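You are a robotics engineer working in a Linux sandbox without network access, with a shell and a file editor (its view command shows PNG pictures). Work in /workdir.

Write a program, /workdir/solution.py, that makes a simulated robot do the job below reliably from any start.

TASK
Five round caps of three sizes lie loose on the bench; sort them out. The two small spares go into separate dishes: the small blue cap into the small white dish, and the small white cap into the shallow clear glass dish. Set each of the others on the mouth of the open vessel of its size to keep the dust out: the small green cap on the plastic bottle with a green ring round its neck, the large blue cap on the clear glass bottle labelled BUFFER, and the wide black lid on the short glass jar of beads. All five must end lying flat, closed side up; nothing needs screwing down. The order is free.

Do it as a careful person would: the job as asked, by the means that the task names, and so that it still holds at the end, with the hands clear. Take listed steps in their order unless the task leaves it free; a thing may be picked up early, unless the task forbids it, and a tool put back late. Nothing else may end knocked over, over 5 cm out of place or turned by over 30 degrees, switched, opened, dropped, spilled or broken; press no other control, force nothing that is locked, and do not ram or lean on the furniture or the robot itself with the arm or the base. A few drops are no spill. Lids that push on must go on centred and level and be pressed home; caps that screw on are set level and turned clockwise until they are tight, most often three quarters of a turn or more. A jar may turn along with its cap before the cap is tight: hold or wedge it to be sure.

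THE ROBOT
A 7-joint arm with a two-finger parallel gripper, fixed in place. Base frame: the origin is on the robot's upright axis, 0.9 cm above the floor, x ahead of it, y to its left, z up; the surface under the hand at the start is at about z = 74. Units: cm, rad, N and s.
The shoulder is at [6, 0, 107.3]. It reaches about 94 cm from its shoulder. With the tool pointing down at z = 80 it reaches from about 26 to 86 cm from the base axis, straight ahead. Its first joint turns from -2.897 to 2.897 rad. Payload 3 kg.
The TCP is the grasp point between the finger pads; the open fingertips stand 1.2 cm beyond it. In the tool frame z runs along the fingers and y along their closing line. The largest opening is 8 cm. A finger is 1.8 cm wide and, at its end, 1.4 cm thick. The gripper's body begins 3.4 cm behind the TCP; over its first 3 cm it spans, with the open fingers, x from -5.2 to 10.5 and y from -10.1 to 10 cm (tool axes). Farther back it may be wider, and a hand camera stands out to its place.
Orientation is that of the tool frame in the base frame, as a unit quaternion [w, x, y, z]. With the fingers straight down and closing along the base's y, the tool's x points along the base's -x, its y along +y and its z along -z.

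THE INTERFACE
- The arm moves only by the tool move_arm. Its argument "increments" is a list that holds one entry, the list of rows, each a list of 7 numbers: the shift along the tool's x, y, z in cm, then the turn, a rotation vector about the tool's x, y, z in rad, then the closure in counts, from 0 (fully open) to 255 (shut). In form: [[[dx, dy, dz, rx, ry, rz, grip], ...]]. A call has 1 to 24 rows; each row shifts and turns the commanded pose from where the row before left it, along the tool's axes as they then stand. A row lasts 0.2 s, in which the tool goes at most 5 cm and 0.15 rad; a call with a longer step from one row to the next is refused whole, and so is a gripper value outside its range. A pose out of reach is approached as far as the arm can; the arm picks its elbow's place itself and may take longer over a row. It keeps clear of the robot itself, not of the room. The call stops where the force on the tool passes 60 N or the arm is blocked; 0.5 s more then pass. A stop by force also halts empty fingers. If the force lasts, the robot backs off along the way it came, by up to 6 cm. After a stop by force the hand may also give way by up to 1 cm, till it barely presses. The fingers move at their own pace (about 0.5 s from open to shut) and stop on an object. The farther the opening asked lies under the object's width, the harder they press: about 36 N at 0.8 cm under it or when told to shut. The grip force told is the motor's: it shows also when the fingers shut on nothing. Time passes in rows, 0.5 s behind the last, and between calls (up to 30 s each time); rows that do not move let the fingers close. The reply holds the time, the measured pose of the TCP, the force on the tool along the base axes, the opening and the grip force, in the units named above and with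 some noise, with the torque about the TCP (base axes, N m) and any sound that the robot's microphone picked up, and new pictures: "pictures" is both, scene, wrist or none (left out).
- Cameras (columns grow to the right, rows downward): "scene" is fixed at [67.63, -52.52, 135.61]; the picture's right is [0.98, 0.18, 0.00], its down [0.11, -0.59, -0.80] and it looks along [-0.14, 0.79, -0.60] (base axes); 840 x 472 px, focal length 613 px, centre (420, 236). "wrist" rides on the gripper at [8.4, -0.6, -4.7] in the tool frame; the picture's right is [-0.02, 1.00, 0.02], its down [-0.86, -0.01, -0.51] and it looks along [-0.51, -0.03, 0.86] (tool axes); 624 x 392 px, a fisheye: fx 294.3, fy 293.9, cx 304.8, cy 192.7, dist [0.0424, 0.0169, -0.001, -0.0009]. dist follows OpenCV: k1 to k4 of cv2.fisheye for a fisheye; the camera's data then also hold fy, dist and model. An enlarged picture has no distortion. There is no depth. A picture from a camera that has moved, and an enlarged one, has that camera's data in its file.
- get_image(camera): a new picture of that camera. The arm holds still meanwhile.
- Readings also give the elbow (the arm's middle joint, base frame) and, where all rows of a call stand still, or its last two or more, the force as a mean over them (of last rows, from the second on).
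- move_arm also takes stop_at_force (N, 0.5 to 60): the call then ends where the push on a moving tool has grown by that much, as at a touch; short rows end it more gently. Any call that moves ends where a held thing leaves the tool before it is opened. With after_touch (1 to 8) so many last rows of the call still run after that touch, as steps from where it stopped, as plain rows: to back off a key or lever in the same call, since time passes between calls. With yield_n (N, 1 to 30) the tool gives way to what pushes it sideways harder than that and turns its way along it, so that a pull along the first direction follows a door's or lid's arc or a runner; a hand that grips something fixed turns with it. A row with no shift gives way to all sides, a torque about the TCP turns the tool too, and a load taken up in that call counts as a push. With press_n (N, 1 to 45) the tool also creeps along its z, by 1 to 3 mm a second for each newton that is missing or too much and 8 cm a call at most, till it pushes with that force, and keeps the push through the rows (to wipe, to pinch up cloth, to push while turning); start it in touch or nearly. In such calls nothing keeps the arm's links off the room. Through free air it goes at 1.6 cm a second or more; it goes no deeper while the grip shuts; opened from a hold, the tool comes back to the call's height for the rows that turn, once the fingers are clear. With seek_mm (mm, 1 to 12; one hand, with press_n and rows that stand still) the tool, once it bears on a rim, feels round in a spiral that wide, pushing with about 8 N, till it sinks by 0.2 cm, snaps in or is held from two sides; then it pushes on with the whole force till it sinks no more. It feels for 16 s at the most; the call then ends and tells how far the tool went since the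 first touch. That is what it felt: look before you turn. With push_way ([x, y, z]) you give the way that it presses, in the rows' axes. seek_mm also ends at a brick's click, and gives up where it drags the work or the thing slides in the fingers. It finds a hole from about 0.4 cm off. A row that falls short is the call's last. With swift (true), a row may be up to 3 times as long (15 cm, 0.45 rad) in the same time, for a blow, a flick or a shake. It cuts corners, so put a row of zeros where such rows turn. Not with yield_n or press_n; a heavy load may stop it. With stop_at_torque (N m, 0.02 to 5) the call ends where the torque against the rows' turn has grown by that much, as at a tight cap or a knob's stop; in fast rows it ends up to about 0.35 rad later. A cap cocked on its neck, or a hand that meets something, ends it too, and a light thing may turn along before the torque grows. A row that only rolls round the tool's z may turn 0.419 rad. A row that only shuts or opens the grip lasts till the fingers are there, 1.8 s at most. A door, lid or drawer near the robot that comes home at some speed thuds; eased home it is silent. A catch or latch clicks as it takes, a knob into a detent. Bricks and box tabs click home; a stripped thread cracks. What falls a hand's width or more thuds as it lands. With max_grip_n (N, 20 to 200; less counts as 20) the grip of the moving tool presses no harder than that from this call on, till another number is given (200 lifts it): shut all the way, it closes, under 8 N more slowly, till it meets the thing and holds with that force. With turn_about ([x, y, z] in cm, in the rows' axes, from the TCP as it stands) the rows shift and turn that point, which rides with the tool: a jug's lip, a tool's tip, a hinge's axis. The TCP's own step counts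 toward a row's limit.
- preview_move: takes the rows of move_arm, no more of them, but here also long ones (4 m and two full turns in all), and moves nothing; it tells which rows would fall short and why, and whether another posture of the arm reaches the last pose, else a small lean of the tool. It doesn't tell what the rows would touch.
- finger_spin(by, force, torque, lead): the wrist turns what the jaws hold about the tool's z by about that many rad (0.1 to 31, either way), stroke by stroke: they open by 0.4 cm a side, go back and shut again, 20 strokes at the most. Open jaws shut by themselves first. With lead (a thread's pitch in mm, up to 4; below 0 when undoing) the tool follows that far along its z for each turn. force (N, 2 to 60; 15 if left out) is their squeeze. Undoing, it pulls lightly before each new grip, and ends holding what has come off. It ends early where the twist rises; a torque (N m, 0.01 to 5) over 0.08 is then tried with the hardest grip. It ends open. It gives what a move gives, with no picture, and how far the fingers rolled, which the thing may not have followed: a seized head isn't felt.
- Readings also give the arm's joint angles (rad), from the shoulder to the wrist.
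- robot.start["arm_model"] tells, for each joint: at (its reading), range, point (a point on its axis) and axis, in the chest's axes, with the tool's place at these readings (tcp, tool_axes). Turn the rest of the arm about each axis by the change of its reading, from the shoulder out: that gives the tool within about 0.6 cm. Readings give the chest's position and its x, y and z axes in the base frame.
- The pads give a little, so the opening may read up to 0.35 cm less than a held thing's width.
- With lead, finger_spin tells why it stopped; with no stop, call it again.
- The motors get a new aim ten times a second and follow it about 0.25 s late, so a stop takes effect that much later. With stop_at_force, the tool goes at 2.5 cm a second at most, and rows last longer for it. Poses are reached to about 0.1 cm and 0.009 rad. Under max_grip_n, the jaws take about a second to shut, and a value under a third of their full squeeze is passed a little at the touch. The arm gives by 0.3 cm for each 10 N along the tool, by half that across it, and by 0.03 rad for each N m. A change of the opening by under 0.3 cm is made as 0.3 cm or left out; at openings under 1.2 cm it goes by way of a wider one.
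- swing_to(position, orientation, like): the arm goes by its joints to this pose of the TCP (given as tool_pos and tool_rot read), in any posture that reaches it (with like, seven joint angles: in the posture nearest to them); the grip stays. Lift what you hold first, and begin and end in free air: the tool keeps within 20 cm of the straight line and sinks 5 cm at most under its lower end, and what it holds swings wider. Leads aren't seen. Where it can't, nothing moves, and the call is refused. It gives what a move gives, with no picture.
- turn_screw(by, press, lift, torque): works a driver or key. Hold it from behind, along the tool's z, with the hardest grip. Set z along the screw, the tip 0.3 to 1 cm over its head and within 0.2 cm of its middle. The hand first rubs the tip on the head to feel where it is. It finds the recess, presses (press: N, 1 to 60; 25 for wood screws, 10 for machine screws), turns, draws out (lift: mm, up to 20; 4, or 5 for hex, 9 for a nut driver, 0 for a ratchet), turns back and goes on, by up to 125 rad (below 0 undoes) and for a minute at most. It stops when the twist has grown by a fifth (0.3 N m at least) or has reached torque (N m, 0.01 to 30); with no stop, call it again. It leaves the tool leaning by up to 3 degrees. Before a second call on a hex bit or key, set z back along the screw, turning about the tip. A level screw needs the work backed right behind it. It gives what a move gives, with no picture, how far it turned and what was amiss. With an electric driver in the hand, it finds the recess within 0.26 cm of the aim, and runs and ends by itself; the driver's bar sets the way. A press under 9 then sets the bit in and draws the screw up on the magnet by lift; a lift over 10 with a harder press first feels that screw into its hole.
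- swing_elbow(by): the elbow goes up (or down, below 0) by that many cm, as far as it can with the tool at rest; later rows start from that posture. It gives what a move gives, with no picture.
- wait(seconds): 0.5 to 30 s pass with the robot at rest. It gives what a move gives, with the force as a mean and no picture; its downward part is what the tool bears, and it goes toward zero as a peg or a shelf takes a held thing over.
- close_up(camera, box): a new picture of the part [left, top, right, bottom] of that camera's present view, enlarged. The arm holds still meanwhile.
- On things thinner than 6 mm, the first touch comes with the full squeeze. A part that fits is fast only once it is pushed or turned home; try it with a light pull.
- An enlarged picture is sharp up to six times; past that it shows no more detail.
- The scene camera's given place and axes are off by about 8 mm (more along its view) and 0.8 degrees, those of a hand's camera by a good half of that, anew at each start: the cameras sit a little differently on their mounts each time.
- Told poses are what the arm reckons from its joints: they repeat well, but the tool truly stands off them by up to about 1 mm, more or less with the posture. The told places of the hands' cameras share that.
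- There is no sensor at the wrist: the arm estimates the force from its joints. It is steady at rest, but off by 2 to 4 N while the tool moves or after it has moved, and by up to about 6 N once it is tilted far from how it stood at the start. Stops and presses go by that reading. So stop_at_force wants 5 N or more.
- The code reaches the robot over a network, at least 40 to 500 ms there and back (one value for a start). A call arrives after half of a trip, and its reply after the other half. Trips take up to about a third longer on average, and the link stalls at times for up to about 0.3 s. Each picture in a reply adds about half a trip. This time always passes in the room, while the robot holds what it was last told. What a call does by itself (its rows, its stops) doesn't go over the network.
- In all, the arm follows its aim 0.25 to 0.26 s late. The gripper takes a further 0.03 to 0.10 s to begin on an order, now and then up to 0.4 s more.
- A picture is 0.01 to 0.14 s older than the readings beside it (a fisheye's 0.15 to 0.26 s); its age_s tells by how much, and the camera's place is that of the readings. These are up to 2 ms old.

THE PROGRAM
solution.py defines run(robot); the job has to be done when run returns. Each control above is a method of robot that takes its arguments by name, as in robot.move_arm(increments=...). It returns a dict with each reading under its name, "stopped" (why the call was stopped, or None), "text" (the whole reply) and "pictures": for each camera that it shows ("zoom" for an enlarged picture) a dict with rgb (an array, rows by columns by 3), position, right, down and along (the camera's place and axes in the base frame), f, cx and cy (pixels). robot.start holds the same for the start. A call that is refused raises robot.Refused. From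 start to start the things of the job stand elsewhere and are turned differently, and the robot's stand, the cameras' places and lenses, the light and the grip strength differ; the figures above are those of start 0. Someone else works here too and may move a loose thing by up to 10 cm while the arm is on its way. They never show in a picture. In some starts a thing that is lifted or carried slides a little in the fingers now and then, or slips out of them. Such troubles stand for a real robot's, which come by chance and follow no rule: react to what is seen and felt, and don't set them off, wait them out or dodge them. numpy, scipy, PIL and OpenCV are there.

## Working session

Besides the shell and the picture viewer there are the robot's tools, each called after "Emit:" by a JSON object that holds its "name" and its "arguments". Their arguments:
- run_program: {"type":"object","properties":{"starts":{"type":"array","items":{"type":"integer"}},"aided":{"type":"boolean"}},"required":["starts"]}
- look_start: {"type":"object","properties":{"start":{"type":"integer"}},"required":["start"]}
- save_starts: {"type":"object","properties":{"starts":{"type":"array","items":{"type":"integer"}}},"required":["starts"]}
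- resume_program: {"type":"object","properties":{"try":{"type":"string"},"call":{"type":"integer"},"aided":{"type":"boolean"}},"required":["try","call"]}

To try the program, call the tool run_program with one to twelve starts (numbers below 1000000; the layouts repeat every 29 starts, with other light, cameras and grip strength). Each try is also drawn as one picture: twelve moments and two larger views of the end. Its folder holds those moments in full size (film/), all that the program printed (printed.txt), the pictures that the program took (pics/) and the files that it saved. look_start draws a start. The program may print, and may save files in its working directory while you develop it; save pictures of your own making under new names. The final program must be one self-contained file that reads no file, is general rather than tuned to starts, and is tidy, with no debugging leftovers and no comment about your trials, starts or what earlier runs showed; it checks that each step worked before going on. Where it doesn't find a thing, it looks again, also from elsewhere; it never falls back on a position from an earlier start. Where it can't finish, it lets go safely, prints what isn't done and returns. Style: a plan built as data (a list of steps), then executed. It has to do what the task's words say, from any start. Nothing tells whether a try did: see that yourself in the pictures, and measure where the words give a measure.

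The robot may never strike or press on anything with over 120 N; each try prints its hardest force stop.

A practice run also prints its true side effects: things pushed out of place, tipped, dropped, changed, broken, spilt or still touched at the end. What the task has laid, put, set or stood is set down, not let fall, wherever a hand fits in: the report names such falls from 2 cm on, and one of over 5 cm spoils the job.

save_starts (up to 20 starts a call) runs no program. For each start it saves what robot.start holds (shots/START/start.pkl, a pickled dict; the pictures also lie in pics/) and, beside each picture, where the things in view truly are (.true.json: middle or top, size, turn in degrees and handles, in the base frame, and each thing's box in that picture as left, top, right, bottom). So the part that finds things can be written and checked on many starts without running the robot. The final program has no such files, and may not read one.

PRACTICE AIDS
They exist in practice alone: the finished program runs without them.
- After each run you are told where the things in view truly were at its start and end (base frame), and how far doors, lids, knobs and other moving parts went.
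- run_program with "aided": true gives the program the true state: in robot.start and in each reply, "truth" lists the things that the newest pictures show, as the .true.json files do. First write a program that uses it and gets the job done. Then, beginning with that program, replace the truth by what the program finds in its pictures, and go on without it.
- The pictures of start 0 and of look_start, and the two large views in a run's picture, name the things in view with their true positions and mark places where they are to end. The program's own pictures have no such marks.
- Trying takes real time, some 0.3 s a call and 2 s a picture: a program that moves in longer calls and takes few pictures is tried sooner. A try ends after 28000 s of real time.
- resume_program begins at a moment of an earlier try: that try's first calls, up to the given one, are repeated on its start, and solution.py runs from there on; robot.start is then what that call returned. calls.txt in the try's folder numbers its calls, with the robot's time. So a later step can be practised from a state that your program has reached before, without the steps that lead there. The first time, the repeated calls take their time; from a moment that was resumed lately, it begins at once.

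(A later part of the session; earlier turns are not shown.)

View /workdir/runs/019_start11/film.png

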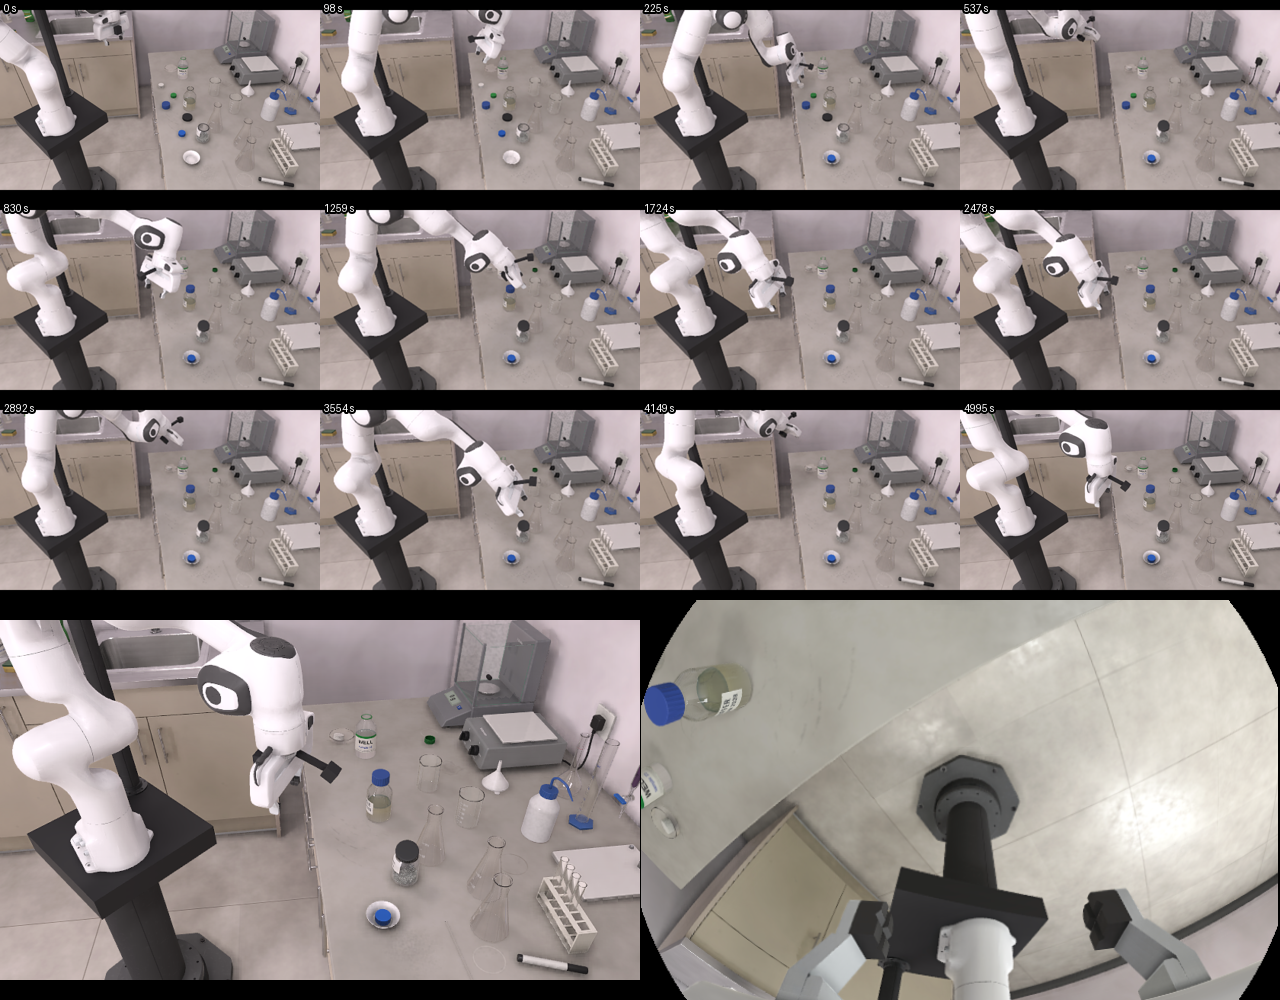

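```bash
cd /workdir && cat build.sh && wc -l parts/* && cat parts/a_head.py parts/b_arm.py
```

```text
#!/bin/bash
cd /workdir; cat parts/*.py "$@" > solution.py; python3 -c "import solution" ; rm -rf __pycache__
   65 parts/a_head.py
  238 parts/b_arm.py
  400 parts/c_see.py
  175 parts/d_bench.py
  131 parts/e_plan.py
  410 parts/f_job.py
 1419 total
"""Sorts five loose caps: two into dishes, three onto the mouths of their vessels.

Lengths are in cm and angles in rad, in the base frame unless told otherwise.
"""
from contextlib import suppress
from dataclasses import dataclass, field, replace
from functools import partial

import cv2
import numpy as np
from scipy import ndimage
from scipy.spatial.transform import Rotation

UP = np.array([0.0, 0.0, 1.0])


class Trouble(Exception):
    """A step did not work out; the text tells why."""


class Stopped(Trouble):
    """The robot ended a motion early."""


def wrap(angle):
    return (angle + np.pi) % (2 * np.pi) - np.pi


def turn(rotation_vector):
    return Rotation.from_rotvec(rotation_vector).as_matrix()


def heading(angle):
    """The level unit vector(s) at that bearing."""
    return np.stack([np.cos(angle), np.sin(angle), np.zeros_like(angle)], axis=-1)


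def apart(a, b):
    """The level distance between places."""
    return np.linalg.norm(a[..., :2] - b[..., :2], axis=-1)


def at_height(place, height):
    return np.append(place[:2], height)


def tool_frame(reply):
    """The TCP's position and the tool's axes (as columns) in a reply."""
    w, x, y, z = reply["tool_rot"]
    return np.array(reply["tool_pos"], float), Rotation.from_quat([x, y, z, w]).as_matrix()


def tool_axes(yaw, tilt):
    """Tool axes with a level closing line; yaw is the bearing of the camera's side, which tilt raises."""
    yaw, tilt = np.broadcast_arrays(np.asarray(yaw, float), np.asarray(tilt, float))
    side, sin, cos = heading(yaw), np.sin(tilt)[..., None], np.cos(tilt)[..., None]
    x, z = cos * side + sin * UP, sin * side - cos * UP
    return np.stack([x, np.cross(z, x), z], axis=-1)


def attitude(axes):
    """The yaw and tilt of these tool axes."""
    return np.arctan2(axes[..., 0, 1], -axes[..., 1, 1]), np.arctan2(axes[..., 2, 0], -axes[..., 2, 2])


# ---------------------------------------------------------------- the arm

FULL_OPENING = 8.0
FINGERTIP = 1.2          # how far the fingertips stand beyond the TCP
FINGER_HALF_WIDTH = 0.9
GRIP_FORCE = 25          # N; thin caps give in a harder grip
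MOST_ROWS = 24
LEAST_REACH, EASY_REACH = 30.0, 70.0     # from the shoulder, with the hand upright

# Balls that enclose the forearm, which holds the wrist from one side: how far behind the wrist, how far aside, radius.
FOREARM = np.array([(0, -0.8, 5.2), (0, 2, 5.4), (0, 5, 5.4), (0, 8.5, 5.8), (5, 8, 5), (10, 8, 5), (15, 7, 5),
                    (19, 4, 5.8), (24, 1, 6.2), (29, 0, 6.2), (34, 0, 6.2)])


class Kinematics:
    """The arm's joint chain; works on many postures at once."""

    def __init__(self, start):
        model = start["arm_model"]
        origin, axes = np.array(start["chest position"]), np.array(start["chest axes"])
        self.at = np.array(model["at"])
        self.limits = np.array(model["range"])
        self.points = origin + np.array(model["point"]) @ axes
        self.axes = np.array(model["axis"]) @ axes
        self.tcp = origin + np.array(model["tcp"]) @ axes
        self.tool = (np.array(model["tool_axes"]) @ axes).T
        self.shoulder = self.points[0]

    def polar(self, position):
        """Bearing and level distance from the shoulder."""
        offset = np.asarray(position)[..., :2] - self.shoulder[:2]
        return np.arctan2(offset[..., 1], offset[..., 0]), np.linalg.norm(offset, axis=-1)

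    def point_at(self, bearing, distance, height):
        return np.append(self.shoulder[:2] + distance * heading(bearing)[:2], height)

    def roll(self, bearing, yaw):
        """About where the last joint stands for this yaw; 0 has the camera toward the shoulder."""
        middle = self.limits[6].mean()
        return middle + wrap(bearing + np.pi - yaw - middle)

    def forward(self, joints):
        """TCP, tool axes, joint points and joint axes for each row of joint angles."""
        rotation, shift = np.tile(np.eye(3), (len(joints), 1, 1)), np.zeros((len(joints), 3))
        points, axes = [], []
        for point, axis, change in zip(self.points, self.axes, (joints - self.at).T):
            points.append(rotation @ point + shift)
            axes.append(rotation @ axis)
            rotation = rotation @ turn(change[:, None] * axis)
            shift = points[-1] - rotation @ point
        return rotation @ self.tcp + shift, rotation @ self.tool, np.stack(points, 1), np.stack(axes, 1)

    def solve(self, positions, yaws, tilts):
        """Elbow-up postures for the poses: the room left to the joint limits (below 0 if
        out of reach), and the joint angles."""
        goal = tool_axes(yaws, tilts)
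        bearings, _ = self.polar(positions)
        joints = np.tile([0.0, 0.6, 0.0, 1.5, 0.0, 0.8, 0.0], (len(goal), 1))
        joints[:, 0], joints[:, 6] = bearings, self.roll(bearings, yaws)
        freedom = np.array([1, 1, 0.4, 1, 1, 1, 1])
        for _ in range(60):
            tcp, tool, points, axes = self.forward(joints)
            twist = Rotation.from_matrix(goal @ tool.transpose(0, 2, 1)).as_rotvec()
            error = np.hstack([(positions - tcp) / 30, twist])
            slopes = np.concatenate([np.cross(axes, tcp[:, None] - points) / 30, axes], 2) * freedom[:, None]
            gram = slopes.transpose(0, 2, 1) @ slopes + 1e-3 * np.eye(6)
            step = freedom * (slopes @ np.linalg.solve(gram, error[..., None]))[..., 0]
            step /= np.maximum(1, np.abs(step).max(1, keepdims=True) / 0.2)
            joints = np.clip(joints + step, *self.limits.T)
        room = np.minimum(joints - self.limits[:, 0], self.limits[:, 1] - joints).min(1)
        return np.where(np.linalg.norm(error, axis=1) < 2e-3, room, -1.0), joints

    def forearm(self, joints):
        """The middles of the forearm's balls for each row of joint angles."""
        _, _, points, axes = self.forward(joints)
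        return points[:, 4, None] - FOREARM[:, :1] * axes[:, 4, None] + FOREARM[:, 1:2] * axes[:, 5, None]

    def way(self, begin, end):
        """Positions, yaws and tilts from one (position, yaw, tilt) to another; where the straight
        way is out of reach, the hand turns upright and nearer by."""
        def eased(corner):
            bearing, distance = self.polar(corner)
            return np.array([*self.point_at(bearing, min(distance, EASY_REACH), corner[2]), corner[3], 0.0])

        def way_through(*corners):
            stages = [corners[0]]
            for old, new in zip(corners, corners[1:]):
                swing = wrap(self.polar(new)[0] - self.polar(old)[0]) - (new[3] - old[3])
                count = max(np.linalg.norm(new[:3] - old[:3]) / 2.5, np.hypot(swing, new[4] - old[4]) / 0.1)
                stages += list(np.linspace(old, new, int(count) + 2)[1:])
            (bearings, distances), (_, _, heights, rolls, tilts) = self.polar(stages), np.transpose(stages)
            positions = list(map(self.point_at, bearings, np.maximum(distances, LEAST_REACH), heights))
            return np.array(positions), bearings + np.pi - rolls, tilts

        first, last = (np.array([*place, self.roll(self.polar(place)[0], yaw), tilt]) for place, yaw, tilt in (begin, end))
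        straight = way_through(first, last)
        if abs(last[3] - first[3]) < 0.3 or self.solve(*straight)[0].min() > 0.15:
            return straight
        return way_through(first, eased(first), eased(last), last)


def box_points(xs, ys, zs, spacing=1.0):
    """Points over the faces of a box."""
    lines = [np.linspace(a, b, int(np.ceil(abs(b - a) / spacing)) + 1) for a, b in (xs, ys, zs)]
    grid = np.stack(np.meshgrid(*lines, indexing="ij"), -1)
    outer = np.ones(grid.shape[:3], bool)
    outer[1:-1, 1:-1, 1:-1] = False
    return grid[outer]


def hand_points(opening):
    """The outline of the gripper and its camera, in the tool frame."""
    jaw = opening / 2
    boxes = [((-2.1, 2.1), (-10.1, 10.1), (-3.4, -6.0)), ((-3.0, 3.0), (-10.2, 10.2), (-7.0, -14.5)),
             ((-5.2, -3.0), (-1.7, 1.7), (-4.6, -10.0)), ((7.0, 10.5), (-2.2, 2.2), (-3.8, -5.0)),
             ((7.0, 11.6), (-2.2, 2.2), (-5.0, -8.0)),
             ((3.0, 8.0), (-1.0, 1.0), (-6.5, -10.0)), ((-4.4, 4.4), (-4.0, 4.0), (-11.0, -28.0))]
    for side in (-1, 1):
        boxes.append(((-0.9, 0.9), (side * jaw, side * (jaw + 1.4)), (FINGERTIP, -0.8)))
        boxes.append(((-1.1, 1.1), (side * jaw, side * (jaw + 2.7)), (-1.8, -3.4)))
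    return np.vstack([box_points(*box, spacing=1.3) for box in boxes])


def finger_drop(tilt):
    """How far the lowest corner of the fingers lies under the TCP."""
    return FINGERTIP * np.cos(tilt) + FINGER_HALF_WIDTH * np.abs(np.sin(tilt))


def glide(begin, end, step):
    """Poses (position, axes) along the straight way from one pose to another, step cm apart at most."""
    shift, twist = end[0] - begin[0], Rotation.from_matrix(end[1] @ begin[1].T).as_rotvec()
    count = int(max(np.linalg.norm(shift) / step, np.linalg.norm(twist) / 0.11)) + 1
    return [(begin[0] + part * shift, turn(part * twist) @ begin[1]) for part in np.arange(1, count + 1) / count]


class Arm:
    """Moves the tool. Each motion starts from the measured pose and checks that it has arrived."""

    def __init__(self, robot):
        self.robot = robot
        self.model = Kinematics(robot.start)
        self.reply = robot.start
        self.closure = 0

    @property
    def pose(self):
        return tool_frame(self.reply)

    @property
    def position(self):
        return self.pose[0]

    @property
    def axes(self):
        return self.pose[1]

    @property
    def width(self):
        return self.reply["width"]

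    @property
    def holds_something(self):
        return self.closure == 255 and self.width > 1.0

    @property
    def yaw_and_tilt(self):
        return attitude(self.axes)

    def rows(self, poses):
        rows = []
        for (old_position, old_axes), (position, axes) in zip([self.pose, *poses], poses):
            twist = Rotation.from_matrix(old_axes.T @ axes).as_rotvec()
            rows.append([*map(float, (position - old_position) @ old_axes), *map(float, twist), self.closure])
        return [rows]

    def can_follow(self, poses):
        chosen = np.unique(np.linspace(0, len(poses) - 1, MOST_ROWS).round().astype(int))
        try:
            return "fall short" not in self.robot.preview_move(increments=self.rows([poses[i] for i in chosen]))["text"]
        except self.robot.Refused:
            return False

    def follow(self, poses, **options):
        """Takes one row to each pose."""
        for first in range(0, len(poses), MOST_ROWS):
            part = poses[first:first + MOST_ROWS]
            self.reply = self.robot.move_arm(increments=self.rows(part), **options)
            if self.reply["stopped"]:
                raise Stopped(self.reply["stopped"])
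            if np.linalg.norm(self.position - part[-1][0]) > 1.5 or np.linalg.norm(self.axes - part[-1][1]) > 0.05:
                raise Trouble("the arm fell short of its aim")

    def line(self, goal, axes=None, step=2.0, **options):
        self.follow(glide(self.pose, (goal, self.axes if axes is None else axes), step), **options)

    def through(self, stages):
        """Poses, a row apart, from the present one through the given ones."""
        poses = [self.pose]
        for stage in stages:
            poses += glide(poses[-1], stage, 2.6)
        return poses[1:]

    def rise_to(self, height):
        if self.position[2] < height - 0.5:
            self.line(at_height(self.position, height))

    def lower_to(self, goal):
        """Comes down to the goal, but stops at anything in the way."""
        self.line(goal, step=0.5, stop_at_force=10)

    def home_in(self, goal):
        """Comes down to the goal, making up for the arm's offset on the last half centimetre."""
        self.lower_to(goal + 0.5 * UP)
        self.lower_to(goal)

    def feel_down(self, depth):
        """Sinks slowly by up to that depth, and tells whether something bears the tool."""
        try:
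            self.line(self.position - depth * UP, step=0.16, stop_at_force=6)
        except Stopped:
            return True
        return False

    def wipe(self, place):
        """Goes gently to and fro at that place, across the closing line."""
        across = heading(self.yaw_and_tilt[0])
        with suppress(Stopped):
            for shift in (0, 0.5, -0.5, 0):
                self.line(place + shift * across, step=0.15, stop_at_force=12)

    def set_opening(self, opening):
        self.closure = int(round(255 * (1 - np.clip(opening / FULL_OPENING, 0, 1))))
        self.follow([self.pose] * 3, max_grip_n=GRIP_FORCE)

    def rest(self, seconds=0.5):
        self.reply = self.robot.wait(seconds=seconds)
```

```bash
cd /workdir && cat parts/c_see.py
```

```text
# ---------------------------------------------------------------- things and pictures


@dataclass(frozen=True)
class Kind:
    """The proportions of a round thing; its true size is measured."""
    form: str            # cap, bowl, dish or vessel
    colour: str          # how its outline stands out: blue, green, dark, faint or light
    radius: float        # of that outline: a cap's side, a dish's rim, the ring on a vessel's neck
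    level: float         # height of the outline's middle over the bench
    depth: float = 0.0   # height of the outlined part
    band: float = 0.0    # width of the ring, where the outline is not filled
    top: float = 0.0     # height of the mouth
    girth: float = 0.0   # radius of the body
    sink: float = 0.0    # how far a cap goes down past the mouth


KINDS = {
    "small green cap": Kind("cap", "green", 1.67, 0.75, 1.5),
    "small blue cap": Kind("cap", "blue", 1.67, 0.75, 1.5),
    "large blue cap": Kind("cap", "blue", 2.2, 1.21, 2.42),
    "small white cap": Kind("cap", "light", 1.67, 0.75, 1.5),
    "black lid": Kind("cap", "dark", 2.54, 0.71, 1.42),
    "white dish": Kind("bowl", "light", 3.57, 2.1, top=2.2, girth=3.0, sink=1.8),
    "glass dish": Kind("dish", "faint", 4.125, 1.25, band=0.15, top=1.3, girth=4.1, sink=0.95),
    "plastic bottle": Kind("vessel", "green", 1.68, 13.27, 0.2, band=0.3, top=14.8, girth=3.35, sink=0.92),
    "buffer bottle": Kind("vessel", "dark", 1.735, 12.76, band=0.26, top=12.7, girth=3.3, sink=1.44),
    "bead jar": Kind("vessel", "dark", 2.54, 7.25, 0.2, band=0.3, top=8.7, girth=3.0, sink=0.78),
}


@dataclass(frozen=True)
class Thing:
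    """A thing as measured: the middle of its outline, its size against its kind's, and its axis.

    A cap's axis points to its closed side.
    """
    kind: Kind
    centre: np.ndarray
    scale: float
    axis: np.ndarray = field(default_factory=UP.copy)

    @property
    def radius(self):
        return self.kind.radius * self.scale

    @property
    def depth(self):
        return self.kind.depth * self.scale

    @property
    def foot(self):
        return self.centre[2] - self.kind.level * self.scale

    @property
    def mouth(self):
        return self.foot + self.kind.top * self.scale

    @property
    def sink(self):
        return self.kind.sink * self.scale

    @property
    def upward(self):
        return self.axis * np.copysign(1, self.axis[2])

    @property
    def lean(self):
        return np.arccos(min(self.upward[2], 1.0))

    @property
    def flat(self):
        return self.lean < 0.17

    @property
    def upright(self):
        return self.axis[2] > 0.7

    @property
    def on_edge(self):
        return abs(self.axis[2]) <= 0.7

    @property
    def half_height(self):
        """How far a cap reaches under and over its middle."""
        return self.depth / 2 * np.cos(self.lean) + self.radius * np.sin(self.lean)

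    def shifted(self, shift):
        return replace(self, centre=self.centre + shift)

    def changed(self, change):
        """The thing after a shift (3 numbers), a growth (1) and a turn (3)."""
        return Thing(self.kind, self.centre + change[:3], self.scale * (1 + change[3]), turn(change[4:]) @ self.axis)

    def carried(self, old_pose, new_pose):
        """The thing after riding with the tool from one pose to another."""
        rotation = new_pose[1] @ old_pose[1].T
        return replace(self, centre=new_pose[0] + rotation @ (self.centre - old_pose[0]), axis=rotation @ self.axis)

    def columns(self):
        """Upright cylinders (x, y, radius, top) that enclose the thing."""
        x, y, z = self.centre
        if self.kind.form == "cap":
            return [(x, y, self.radius, z + self.half_height)]
        shoulder = self.foot + 0.78 * self.kind.top * self.scale
        return [(x, y, self.kind.girth * self.scale, shoulder), (x, y, self.radius + 0.3, self.mouth)]

    def spokes(self, count):
        """Unit vectors all round the axis."""
        ring = heading(np.linspace(0, 2 * np.pi, count, endpoint=False))
        half_way = self.axis + np.copysign(UP, self.axis[2])
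        return ring - 2 * np.outer(ring @ half_way, half_way) / (half_way @ half_way)

    def edge_points(self):
        """Points round the rounded edges of the outlined part: first the lower edge, then the upper."""
        bevel = min(0.06 * self.scale, self.depth / 2)
        profile = np.array([(self.radius, bevel - self.depth / 2), (self.radius - bevel, -self.depth / 2),
                            (self.radius, self.depth / 2 - bevel), (self.radius - bevel, self.depth / 2)])
        points = profile[:, :1, None] * self.spokes(180) + profile[:, 1:, None] * self.upward
        return self.centre + points.reshape(-1, 3)


def on_mouth(cap, home):
    """The cap as it stands, level, with its lower edge at the height of the mouth."""
    return replace(cap, centre=at_height(home.centre, home.mouth + cap.depth / 2), axis=UP)


def seated(cap, home):
    """The cap as it lies in the end."""
    return on_mouth(cap, home).shifted(-home.sink * UP)


def sample(image, pixels):
    pixels = pixels.astype(np.float32)
    return cv2.remap(image, pixels[..., 0], pixels[..., 1], cv2.INTER_LINEAR)


def disc(width):
    return cv2.getStructuringElement(cv2.MORPH_ELLIPSE, (width, width))


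class View:
    """A picture of the hand's camera. mount is the camera's shift and turn off its told pose, in the tool's axes."""

    def __init__(self, picture, tool, mount):
        self.rgb = picture["rgb"].astype(np.float32)
        self.told_position = np.array(picture["position"], float)
        self.told_axes = np.array([picture["right"], picture["down"], picture["along"]], float).T
        self.focal = np.array([picture["f"], picture.get("fy", picture["f"])])
        self.middle = np.array([picture["cx"], picture["cy"]]) - 0.5
        self.dist = picture.get("dist")
        self.tool, self.mount = tool, mount
        self.usable = np.ones(self.rgb.shape[:2], np.float32)
        self.masks = {}
        if self.dist is not None:
            black, _ = ndimage.label(cv2.blur(self.rgb.max(2), (3, 3)) < 12)
            corners = [label for label in black[[0, 0, -1, -1], [0, -1, 0, -1]] if label]
            self.usable[ndimage.binary_dilation(np.isin(black, corners), iterations=5)] = 0

    @property
    def position(self):
        return self.told_position + self.tool @ self.mount[:3]

    @property
    def axes(self):
        return turn(self.tool @ self.mount[3:]) @ self.told_axes

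    def project(self, points):
        local = (points - self.position) @ self.axes
        if self.dist is None:
            return self.middle + self.focal * local[..., :2] / np.maximum(local[..., 2:], 0.1)
        aside = np.linalg.norm(local[..., :2], axis=-1, keepdims=True) + 1e-9
        angle = np.arctan2(aside, local[..., 2:]).clip(max=1.6)
        bent = angle * np.polyval([*self.dist[::-1], 1], angle ** 2)
        return self.middle + self.focal * local[..., :2] * bent / aside

    def pixels_per_cm(self, point):
        return self.focal[0] / np.linalg.norm(point - self.position)

    def hide(self, points):
        """Marks what lies behind these points as not seen."""
        hull = cv2.convexHull(self.project(points).clip(-5000, 5000).astype(np.int32))
        cv2.fillConvexPoly(self.usable, hull, 0)

    def mask(self, look):
        """From 0 to 1, how much each pixel has that look."""
        if look not in self.masks:
            logs = np.log(cv2.GaussianBlur(self.rgb, (0, 0), 0.7) + 8)
            grey = logs.mean(2)
            cast = np.median((logs - grey[..., None])[self.usable > 0], axis=0)
            red, green, blue = (logs - cast).transpose(2, 0, 1)
            if look == "blue":
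                strength = (blue - np.maximum(red, green) - 0.12) / 0.2
            elif look == "green":
                strength = (green - np.maximum(red, blue) - 0.06) / 0.12
            elif look == "light":
                strength = (grey - cv2.erode(cv2.medianBlur(grey, 5), disc(17)) - 0.1) / 0.12
            elif look == "dark":
                strength = ((cv2.dilate(cv2.medianBlur(grey, 5), disc(21)) - grey - 0.3) / 0.25).clip(0, 1)
                strength -= self.mask("blue")
            elif look == "dark line":
                strength = (cv2.morphologyEx(grey, cv2.MORPH_BLACKHAT, disc(11)) - 0.2) / 0.25
            elif look == "faint":
                strength = (cv2.morphologyEx(grey, cv2.MORPH_BLACKHAT, disc(9)) - 0.03) / 0.1
            else:
                strength = (cv2.morphologyEx(grey, cv2.MORPH_GRADIENT, disc(5)) - 0.055) / 0.05
            self.masks[look] = (strength.clip(0, 1) * self.usable).astype(np.float32)
        return self.masks[look]


class Eye:
    """Takes pictures with the hand's camera."""

    def __init__(self, robot, arm):
        self.robot, self.arm = robot, arm
        self.mount = np.zeros(6)
        self.first_pose = arm.pose
        self.first_view = View(robot.start["pictures"]["wrist"], arm.axes, self.mount)

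    @property
    def place(self):
        """Where the camera sits in the tool frame."""
        return (self.first_view.position - self.first_pose[0]) @ self.first_pose[1]

    def view_of(self, picture, held):
        """The picture, with the fingers and the held cap marked as being in the way."""
        position, axes = self.arm.pose
        view, jaw = View(picture, axes, self.mount), self.arm.width / 2
        rim = 0.2 if view.dist is None else 0.6
        tip = box_points((-0.9 - rim, 0.9 + rim), (jaw - rim, jaw + 1.4 + rim), (FINGERTIP + rim, -0.9))
        root = box_points((-1.1 - rim, 1.1 + rim), (jaw + 1 - rim, jaw + 2.7 + rim), (-2.5, -3.5))
        for part in (tip, np.vstack([tip[tip[:, 2] < -0.5], root])):
            for side in (-1, 1):
                view.hide(position + part * (1, side, 1) @ axes.T)
        if held:
            view.hide(replace(held, scale=1.08 * held.scale).edge_points())
        return view

    def look(self, held=None):
        self.arm.rest()
        return self.view_of(self.robot.get_image(camera="wrist")["pictures"]["wrist"], held)

    def close_up(self, thing, held=None):
        self.arm.rest()
        point = thing.carried(self.arm.pose, self.first_pose).centre
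        size = np.array(self.first_view.usable.shape[::-1])
        middle = self.first_view.project(point).clip(4, size - 4)
        half = np.minimum((thing.radius + 2.0) * self.first_view.pixels_per_cm(point), np.minimum(middle, size - middle))
        box = [int(edge) for edge in (*(middle - half), *(middle + half))]
        return self.view_of(self.robot.close_up(camera="wrist", box=box)["pictures"]["zoom"], held)


# ---------------------------------------------------------------- fitting outlines

CONTRASTS = {"blue": (-0.6, -0.4, 1.0), "green": (-0.7, 1.0, -0.3),
             "dark": (-0.33,) * 3, "faint": (-0.33,) * 3, "light": (0.33,) * 3}
HOLLOW = 3.0      # a cap's face with more hollowness than this is its open side


def doubts(aside=0.0, height=0.0, size=0.0, lean=0.0, spin=0.0):
    """How far a guess of a thing may be off, in the order of Thing.changed."""
    return np.array([aside, aside, height, size, lean, lean, spin])


@dataclass
class Edges:
    """Where a thing's outline was found in a view."""
    view: View
    indices: np.ndarray   # into the thing's edge points
    pixels: np.ndarray
    normals: np.ndarray
    sought: int           # at how many points it should have shown

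    def misses(self, thing):
        """In pixels, how far the thing's outline lies outside the edges found."""
        return ((self.view.project(thing.edge_points()[self.indices]) - self.pixels) * self.normals).sum(1)

    def slopes(self, thing):
        """How the misses follow a change of the thing, and how a change of the camera's mount."""
        points = thing.edge_points()[self.indices]
        pixels = self.view.project(points + 0.01 * np.eye(4, 3, -1)[:, None])
        shift = ((pixels[1:] - pixels[0]) * self.normals).sum(2).T / 0.01
        spoke, ray = points - thing.centre, points - self.view.position
        return (np.column_stack([shift, (shift * spoke).sum(1), np.cross(spoke, shift)]),
                -np.hstack([shift @ self.view.tool, np.cross(ray, shift) @ self.view.tool]))

    def support(self, thing):
        """The part of the outline in sight that lies on edges."""
        slack = max(1.0, 0.06 * self.view.pixels_per_cm(thing.centre))
        return (np.abs(self.misses(thing)) < slack).sum() / max(self.sought, 24)


def find_edges(view, thing, reach):
    """Looks for the thing's outline within reach cm of where it should be."""
    normals = heading(np.linspace(0, 2 * np.pi, 72, endpoint=False))[:, :2]
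    projected = view.project(thing.edge_points())
    reaches, half = projected @ normals.T, len(projected) // 2
    indices, upper_edge = reaches.argmax(0), half + reaches[half:].argmax(0)
    white_cap = (thing.kind.colour, thing.kind.form) == ("light", "cap")
    shaded = white_cap and view.dist is None      # near the hand it may look lighter or darker than the bench
    if shaded:
        indices, normals = np.concatenate([indices, upper_edge]), np.vstack([normals, normals])
    elif white_cap and not thing.on_edge:
        indices = upper_edge
    density = view.pixels_per_cm(thing.centre)
    span = max(reach * density, 2.0) + 2
    steps = np.arange(-span, span + 0.01, 0.5)
    lines = projected[indices, None] + steps[:, None] * normals[:, None]
    across = normals[:, None, ::-1] * (1, -1) * max(0.6, 0.02 * density)
    colours = np.mean([sample(view.rgb, lines + k * across) for k in (-2, -1, 0, 1, 2)], axis=0)
    by_hue = thing.kind.colour in ("blue", "green") and view.dist is None
    brightness = colours.mean(2) if by_hue else colours.mean((1, 2))[:, None]
    inside = colours @ CONTRASTS[thing.kind.colour] / (brightness + 10)
    fall = -2 * ndimage.gaussian_filter1d(inside, 1.5, axis=1, order=1)
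    if shaded:
        fall = np.abs(ndimage.gaussian_filter1d(fall, 1.5, axis=1))
    peak = 4 + (fall * (1 - 0.5 * (steps / span) ** 2))[:, 4:-4].argmax(1)
    before, at, after = (fall[np.arange(len(peak)), peak + k] for k in (-1, 0, 1))
    offset = steps[peak] + 0.25 * (before - after) / np.minimum(before - 2 * at + after, -1e-9)
    visible = sample(view.usable, lines).min(1) > 0.99
    found = visible & (at > 0.012) & (at >= np.maximum(before, after))
    pixels = projected[indices] + offset[:, None] * normals
    return Edges(view, indices[found], pixels[found], normals[found], int(visible.sum()))


def robust_step(misses, slopes, gone):
    """The step that brings the misses toward zero in spite of outliers, and keeps gone + step small."""
    step = np.zeros(len(gone))
    for _ in range(10 if len(misses) else 0):
        errors = np.abs(misses + slopes @ step)
        usual = max(0.7, 2 * np.median(errors))
        weighted = slopes.T / (1 + (errors / usual) ** 2) ** 2 / (4 * usual ** 2)
        step = -np.linalg.solve(weighted @ slopes + np.eye(len(gone)), weighted @ misses + gone)
    return step


def fit_all(things, views, doubt, reaches, mount_doubt=(0,) * 6):
    """Fits the things to the views, and corrects the views' common mount along with them.

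    Gives each thing with its support in each view.
    """
    doubt = np.concatenate([mount_doubt, np.tile(doubt, len(things))])
    gone = np.zeros(len(doubt))
    for reach in reaches:
        found = [[find_edges(view, thing, reach) for view in views] for thing in things]
        misses, slopes = [], []
        for index, thing in enumerate(things):
            for edges in found[index]:
                rows = np.zeros((len(edges.indices), len(doubt)))
                rows[:, 6 + 7 * index:13 + 7 * index], rows[:, :6] = edges.slopes(thing)
                blur = 0.5 + 0.01 * edges.view.pixels_per_cm(thing.centre)
                misses.append(edges.misses(thing) / blur)
                slopes.append(rows * doubt / blur)
        step = robust_step(np.concatenate(misses), np.vstack(slopes), gone)
        gone += step
        views[0].mount += (step * doubt)[:6]
        things = [thing.changed(change) for thing, change in zip(things, (step * doubt)[6:].reshape(-1, 7))]
    return [(thing, np.array([edges.support(thing) for edges in each])) for thing, each in zip(things, found)]


def fit(guess, views, doubt, reaches=(0.6, 0.3, 0.12)):
    """The thing fitted to the views, and its support in the three that show it best."""
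    thing, supports = fit_all([guess], views, doubt, reaches)[0]
    return thing, np.sort(supports)[-3:].mean()


def best_fit(guesses, views, doubt, reaches=(0.6, 0.4, 0.25, 0.12)):
    """Tries the guesses in turn till one fits well."""
    fits = []
    for guess in guesses:
        fits.append(fit(guess, views, doubt, reaches))
        if fits[-1][1] > 0.8:
            break
    return max(fits, key=lambda pair: pair[1])


def fit_askew(guesses, views, base, scale):
    """The best fit of a cap that leans on something or stands on its edge, near one of the guesses."""
    askew = [Thing(guess.kind, guess.centre, scale, np.cos(lean) * UP + np.sin(lean) * heading(yaw))
             for guess in guesses for lean, spacing in ((0.5, 60), (np.pi / 2, 30)) for yaw in np.radians(spacing * np.arange(6))]
    return max((fit(replace(cap, centre=at_height(cap.centre, base + cap.half_height)), views,
                    doubts(aside=0.7, height=0.3, size=0.01, lean=0.2, spin=0.3), (0.6, 0.4, 0.25, 0.12)) for cap in askew),
               key=lambda pair: pair[1])


def round_about(thing, *distances):
    """The thing, and copies of it in rings round its place."""
    shifts = [distance * heading(angle) for ring, distance in enumerate(distances, 1)
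              for angle in np.linspace(0, 2 * np.pi, 6 * ring, endpoint=False)]
    return [thing] + [thing.shifted(shift) for shift in shifts]


def hollowness(view, cap):
    """How strong an edge runs round within the cap's upper face, as the wall of its open side makes."""
    radii = np.arange(0.7 * cap.radius, cap.radius - 0.09, 0.01)
    points = cap.centre + cap.depth / 2 * cap.upward + radii[:, None] * cap.spokes(180)[:, None]
    grey = np.log(sample(view.rgb, view.project(points)).mean(2) + 8)
    return np.median(np.abs(ndimage.gaussian_filter(grey, (2, 2), order=(0, 1), mode=("wrap", "nearest"))).max(1)) * 100
```

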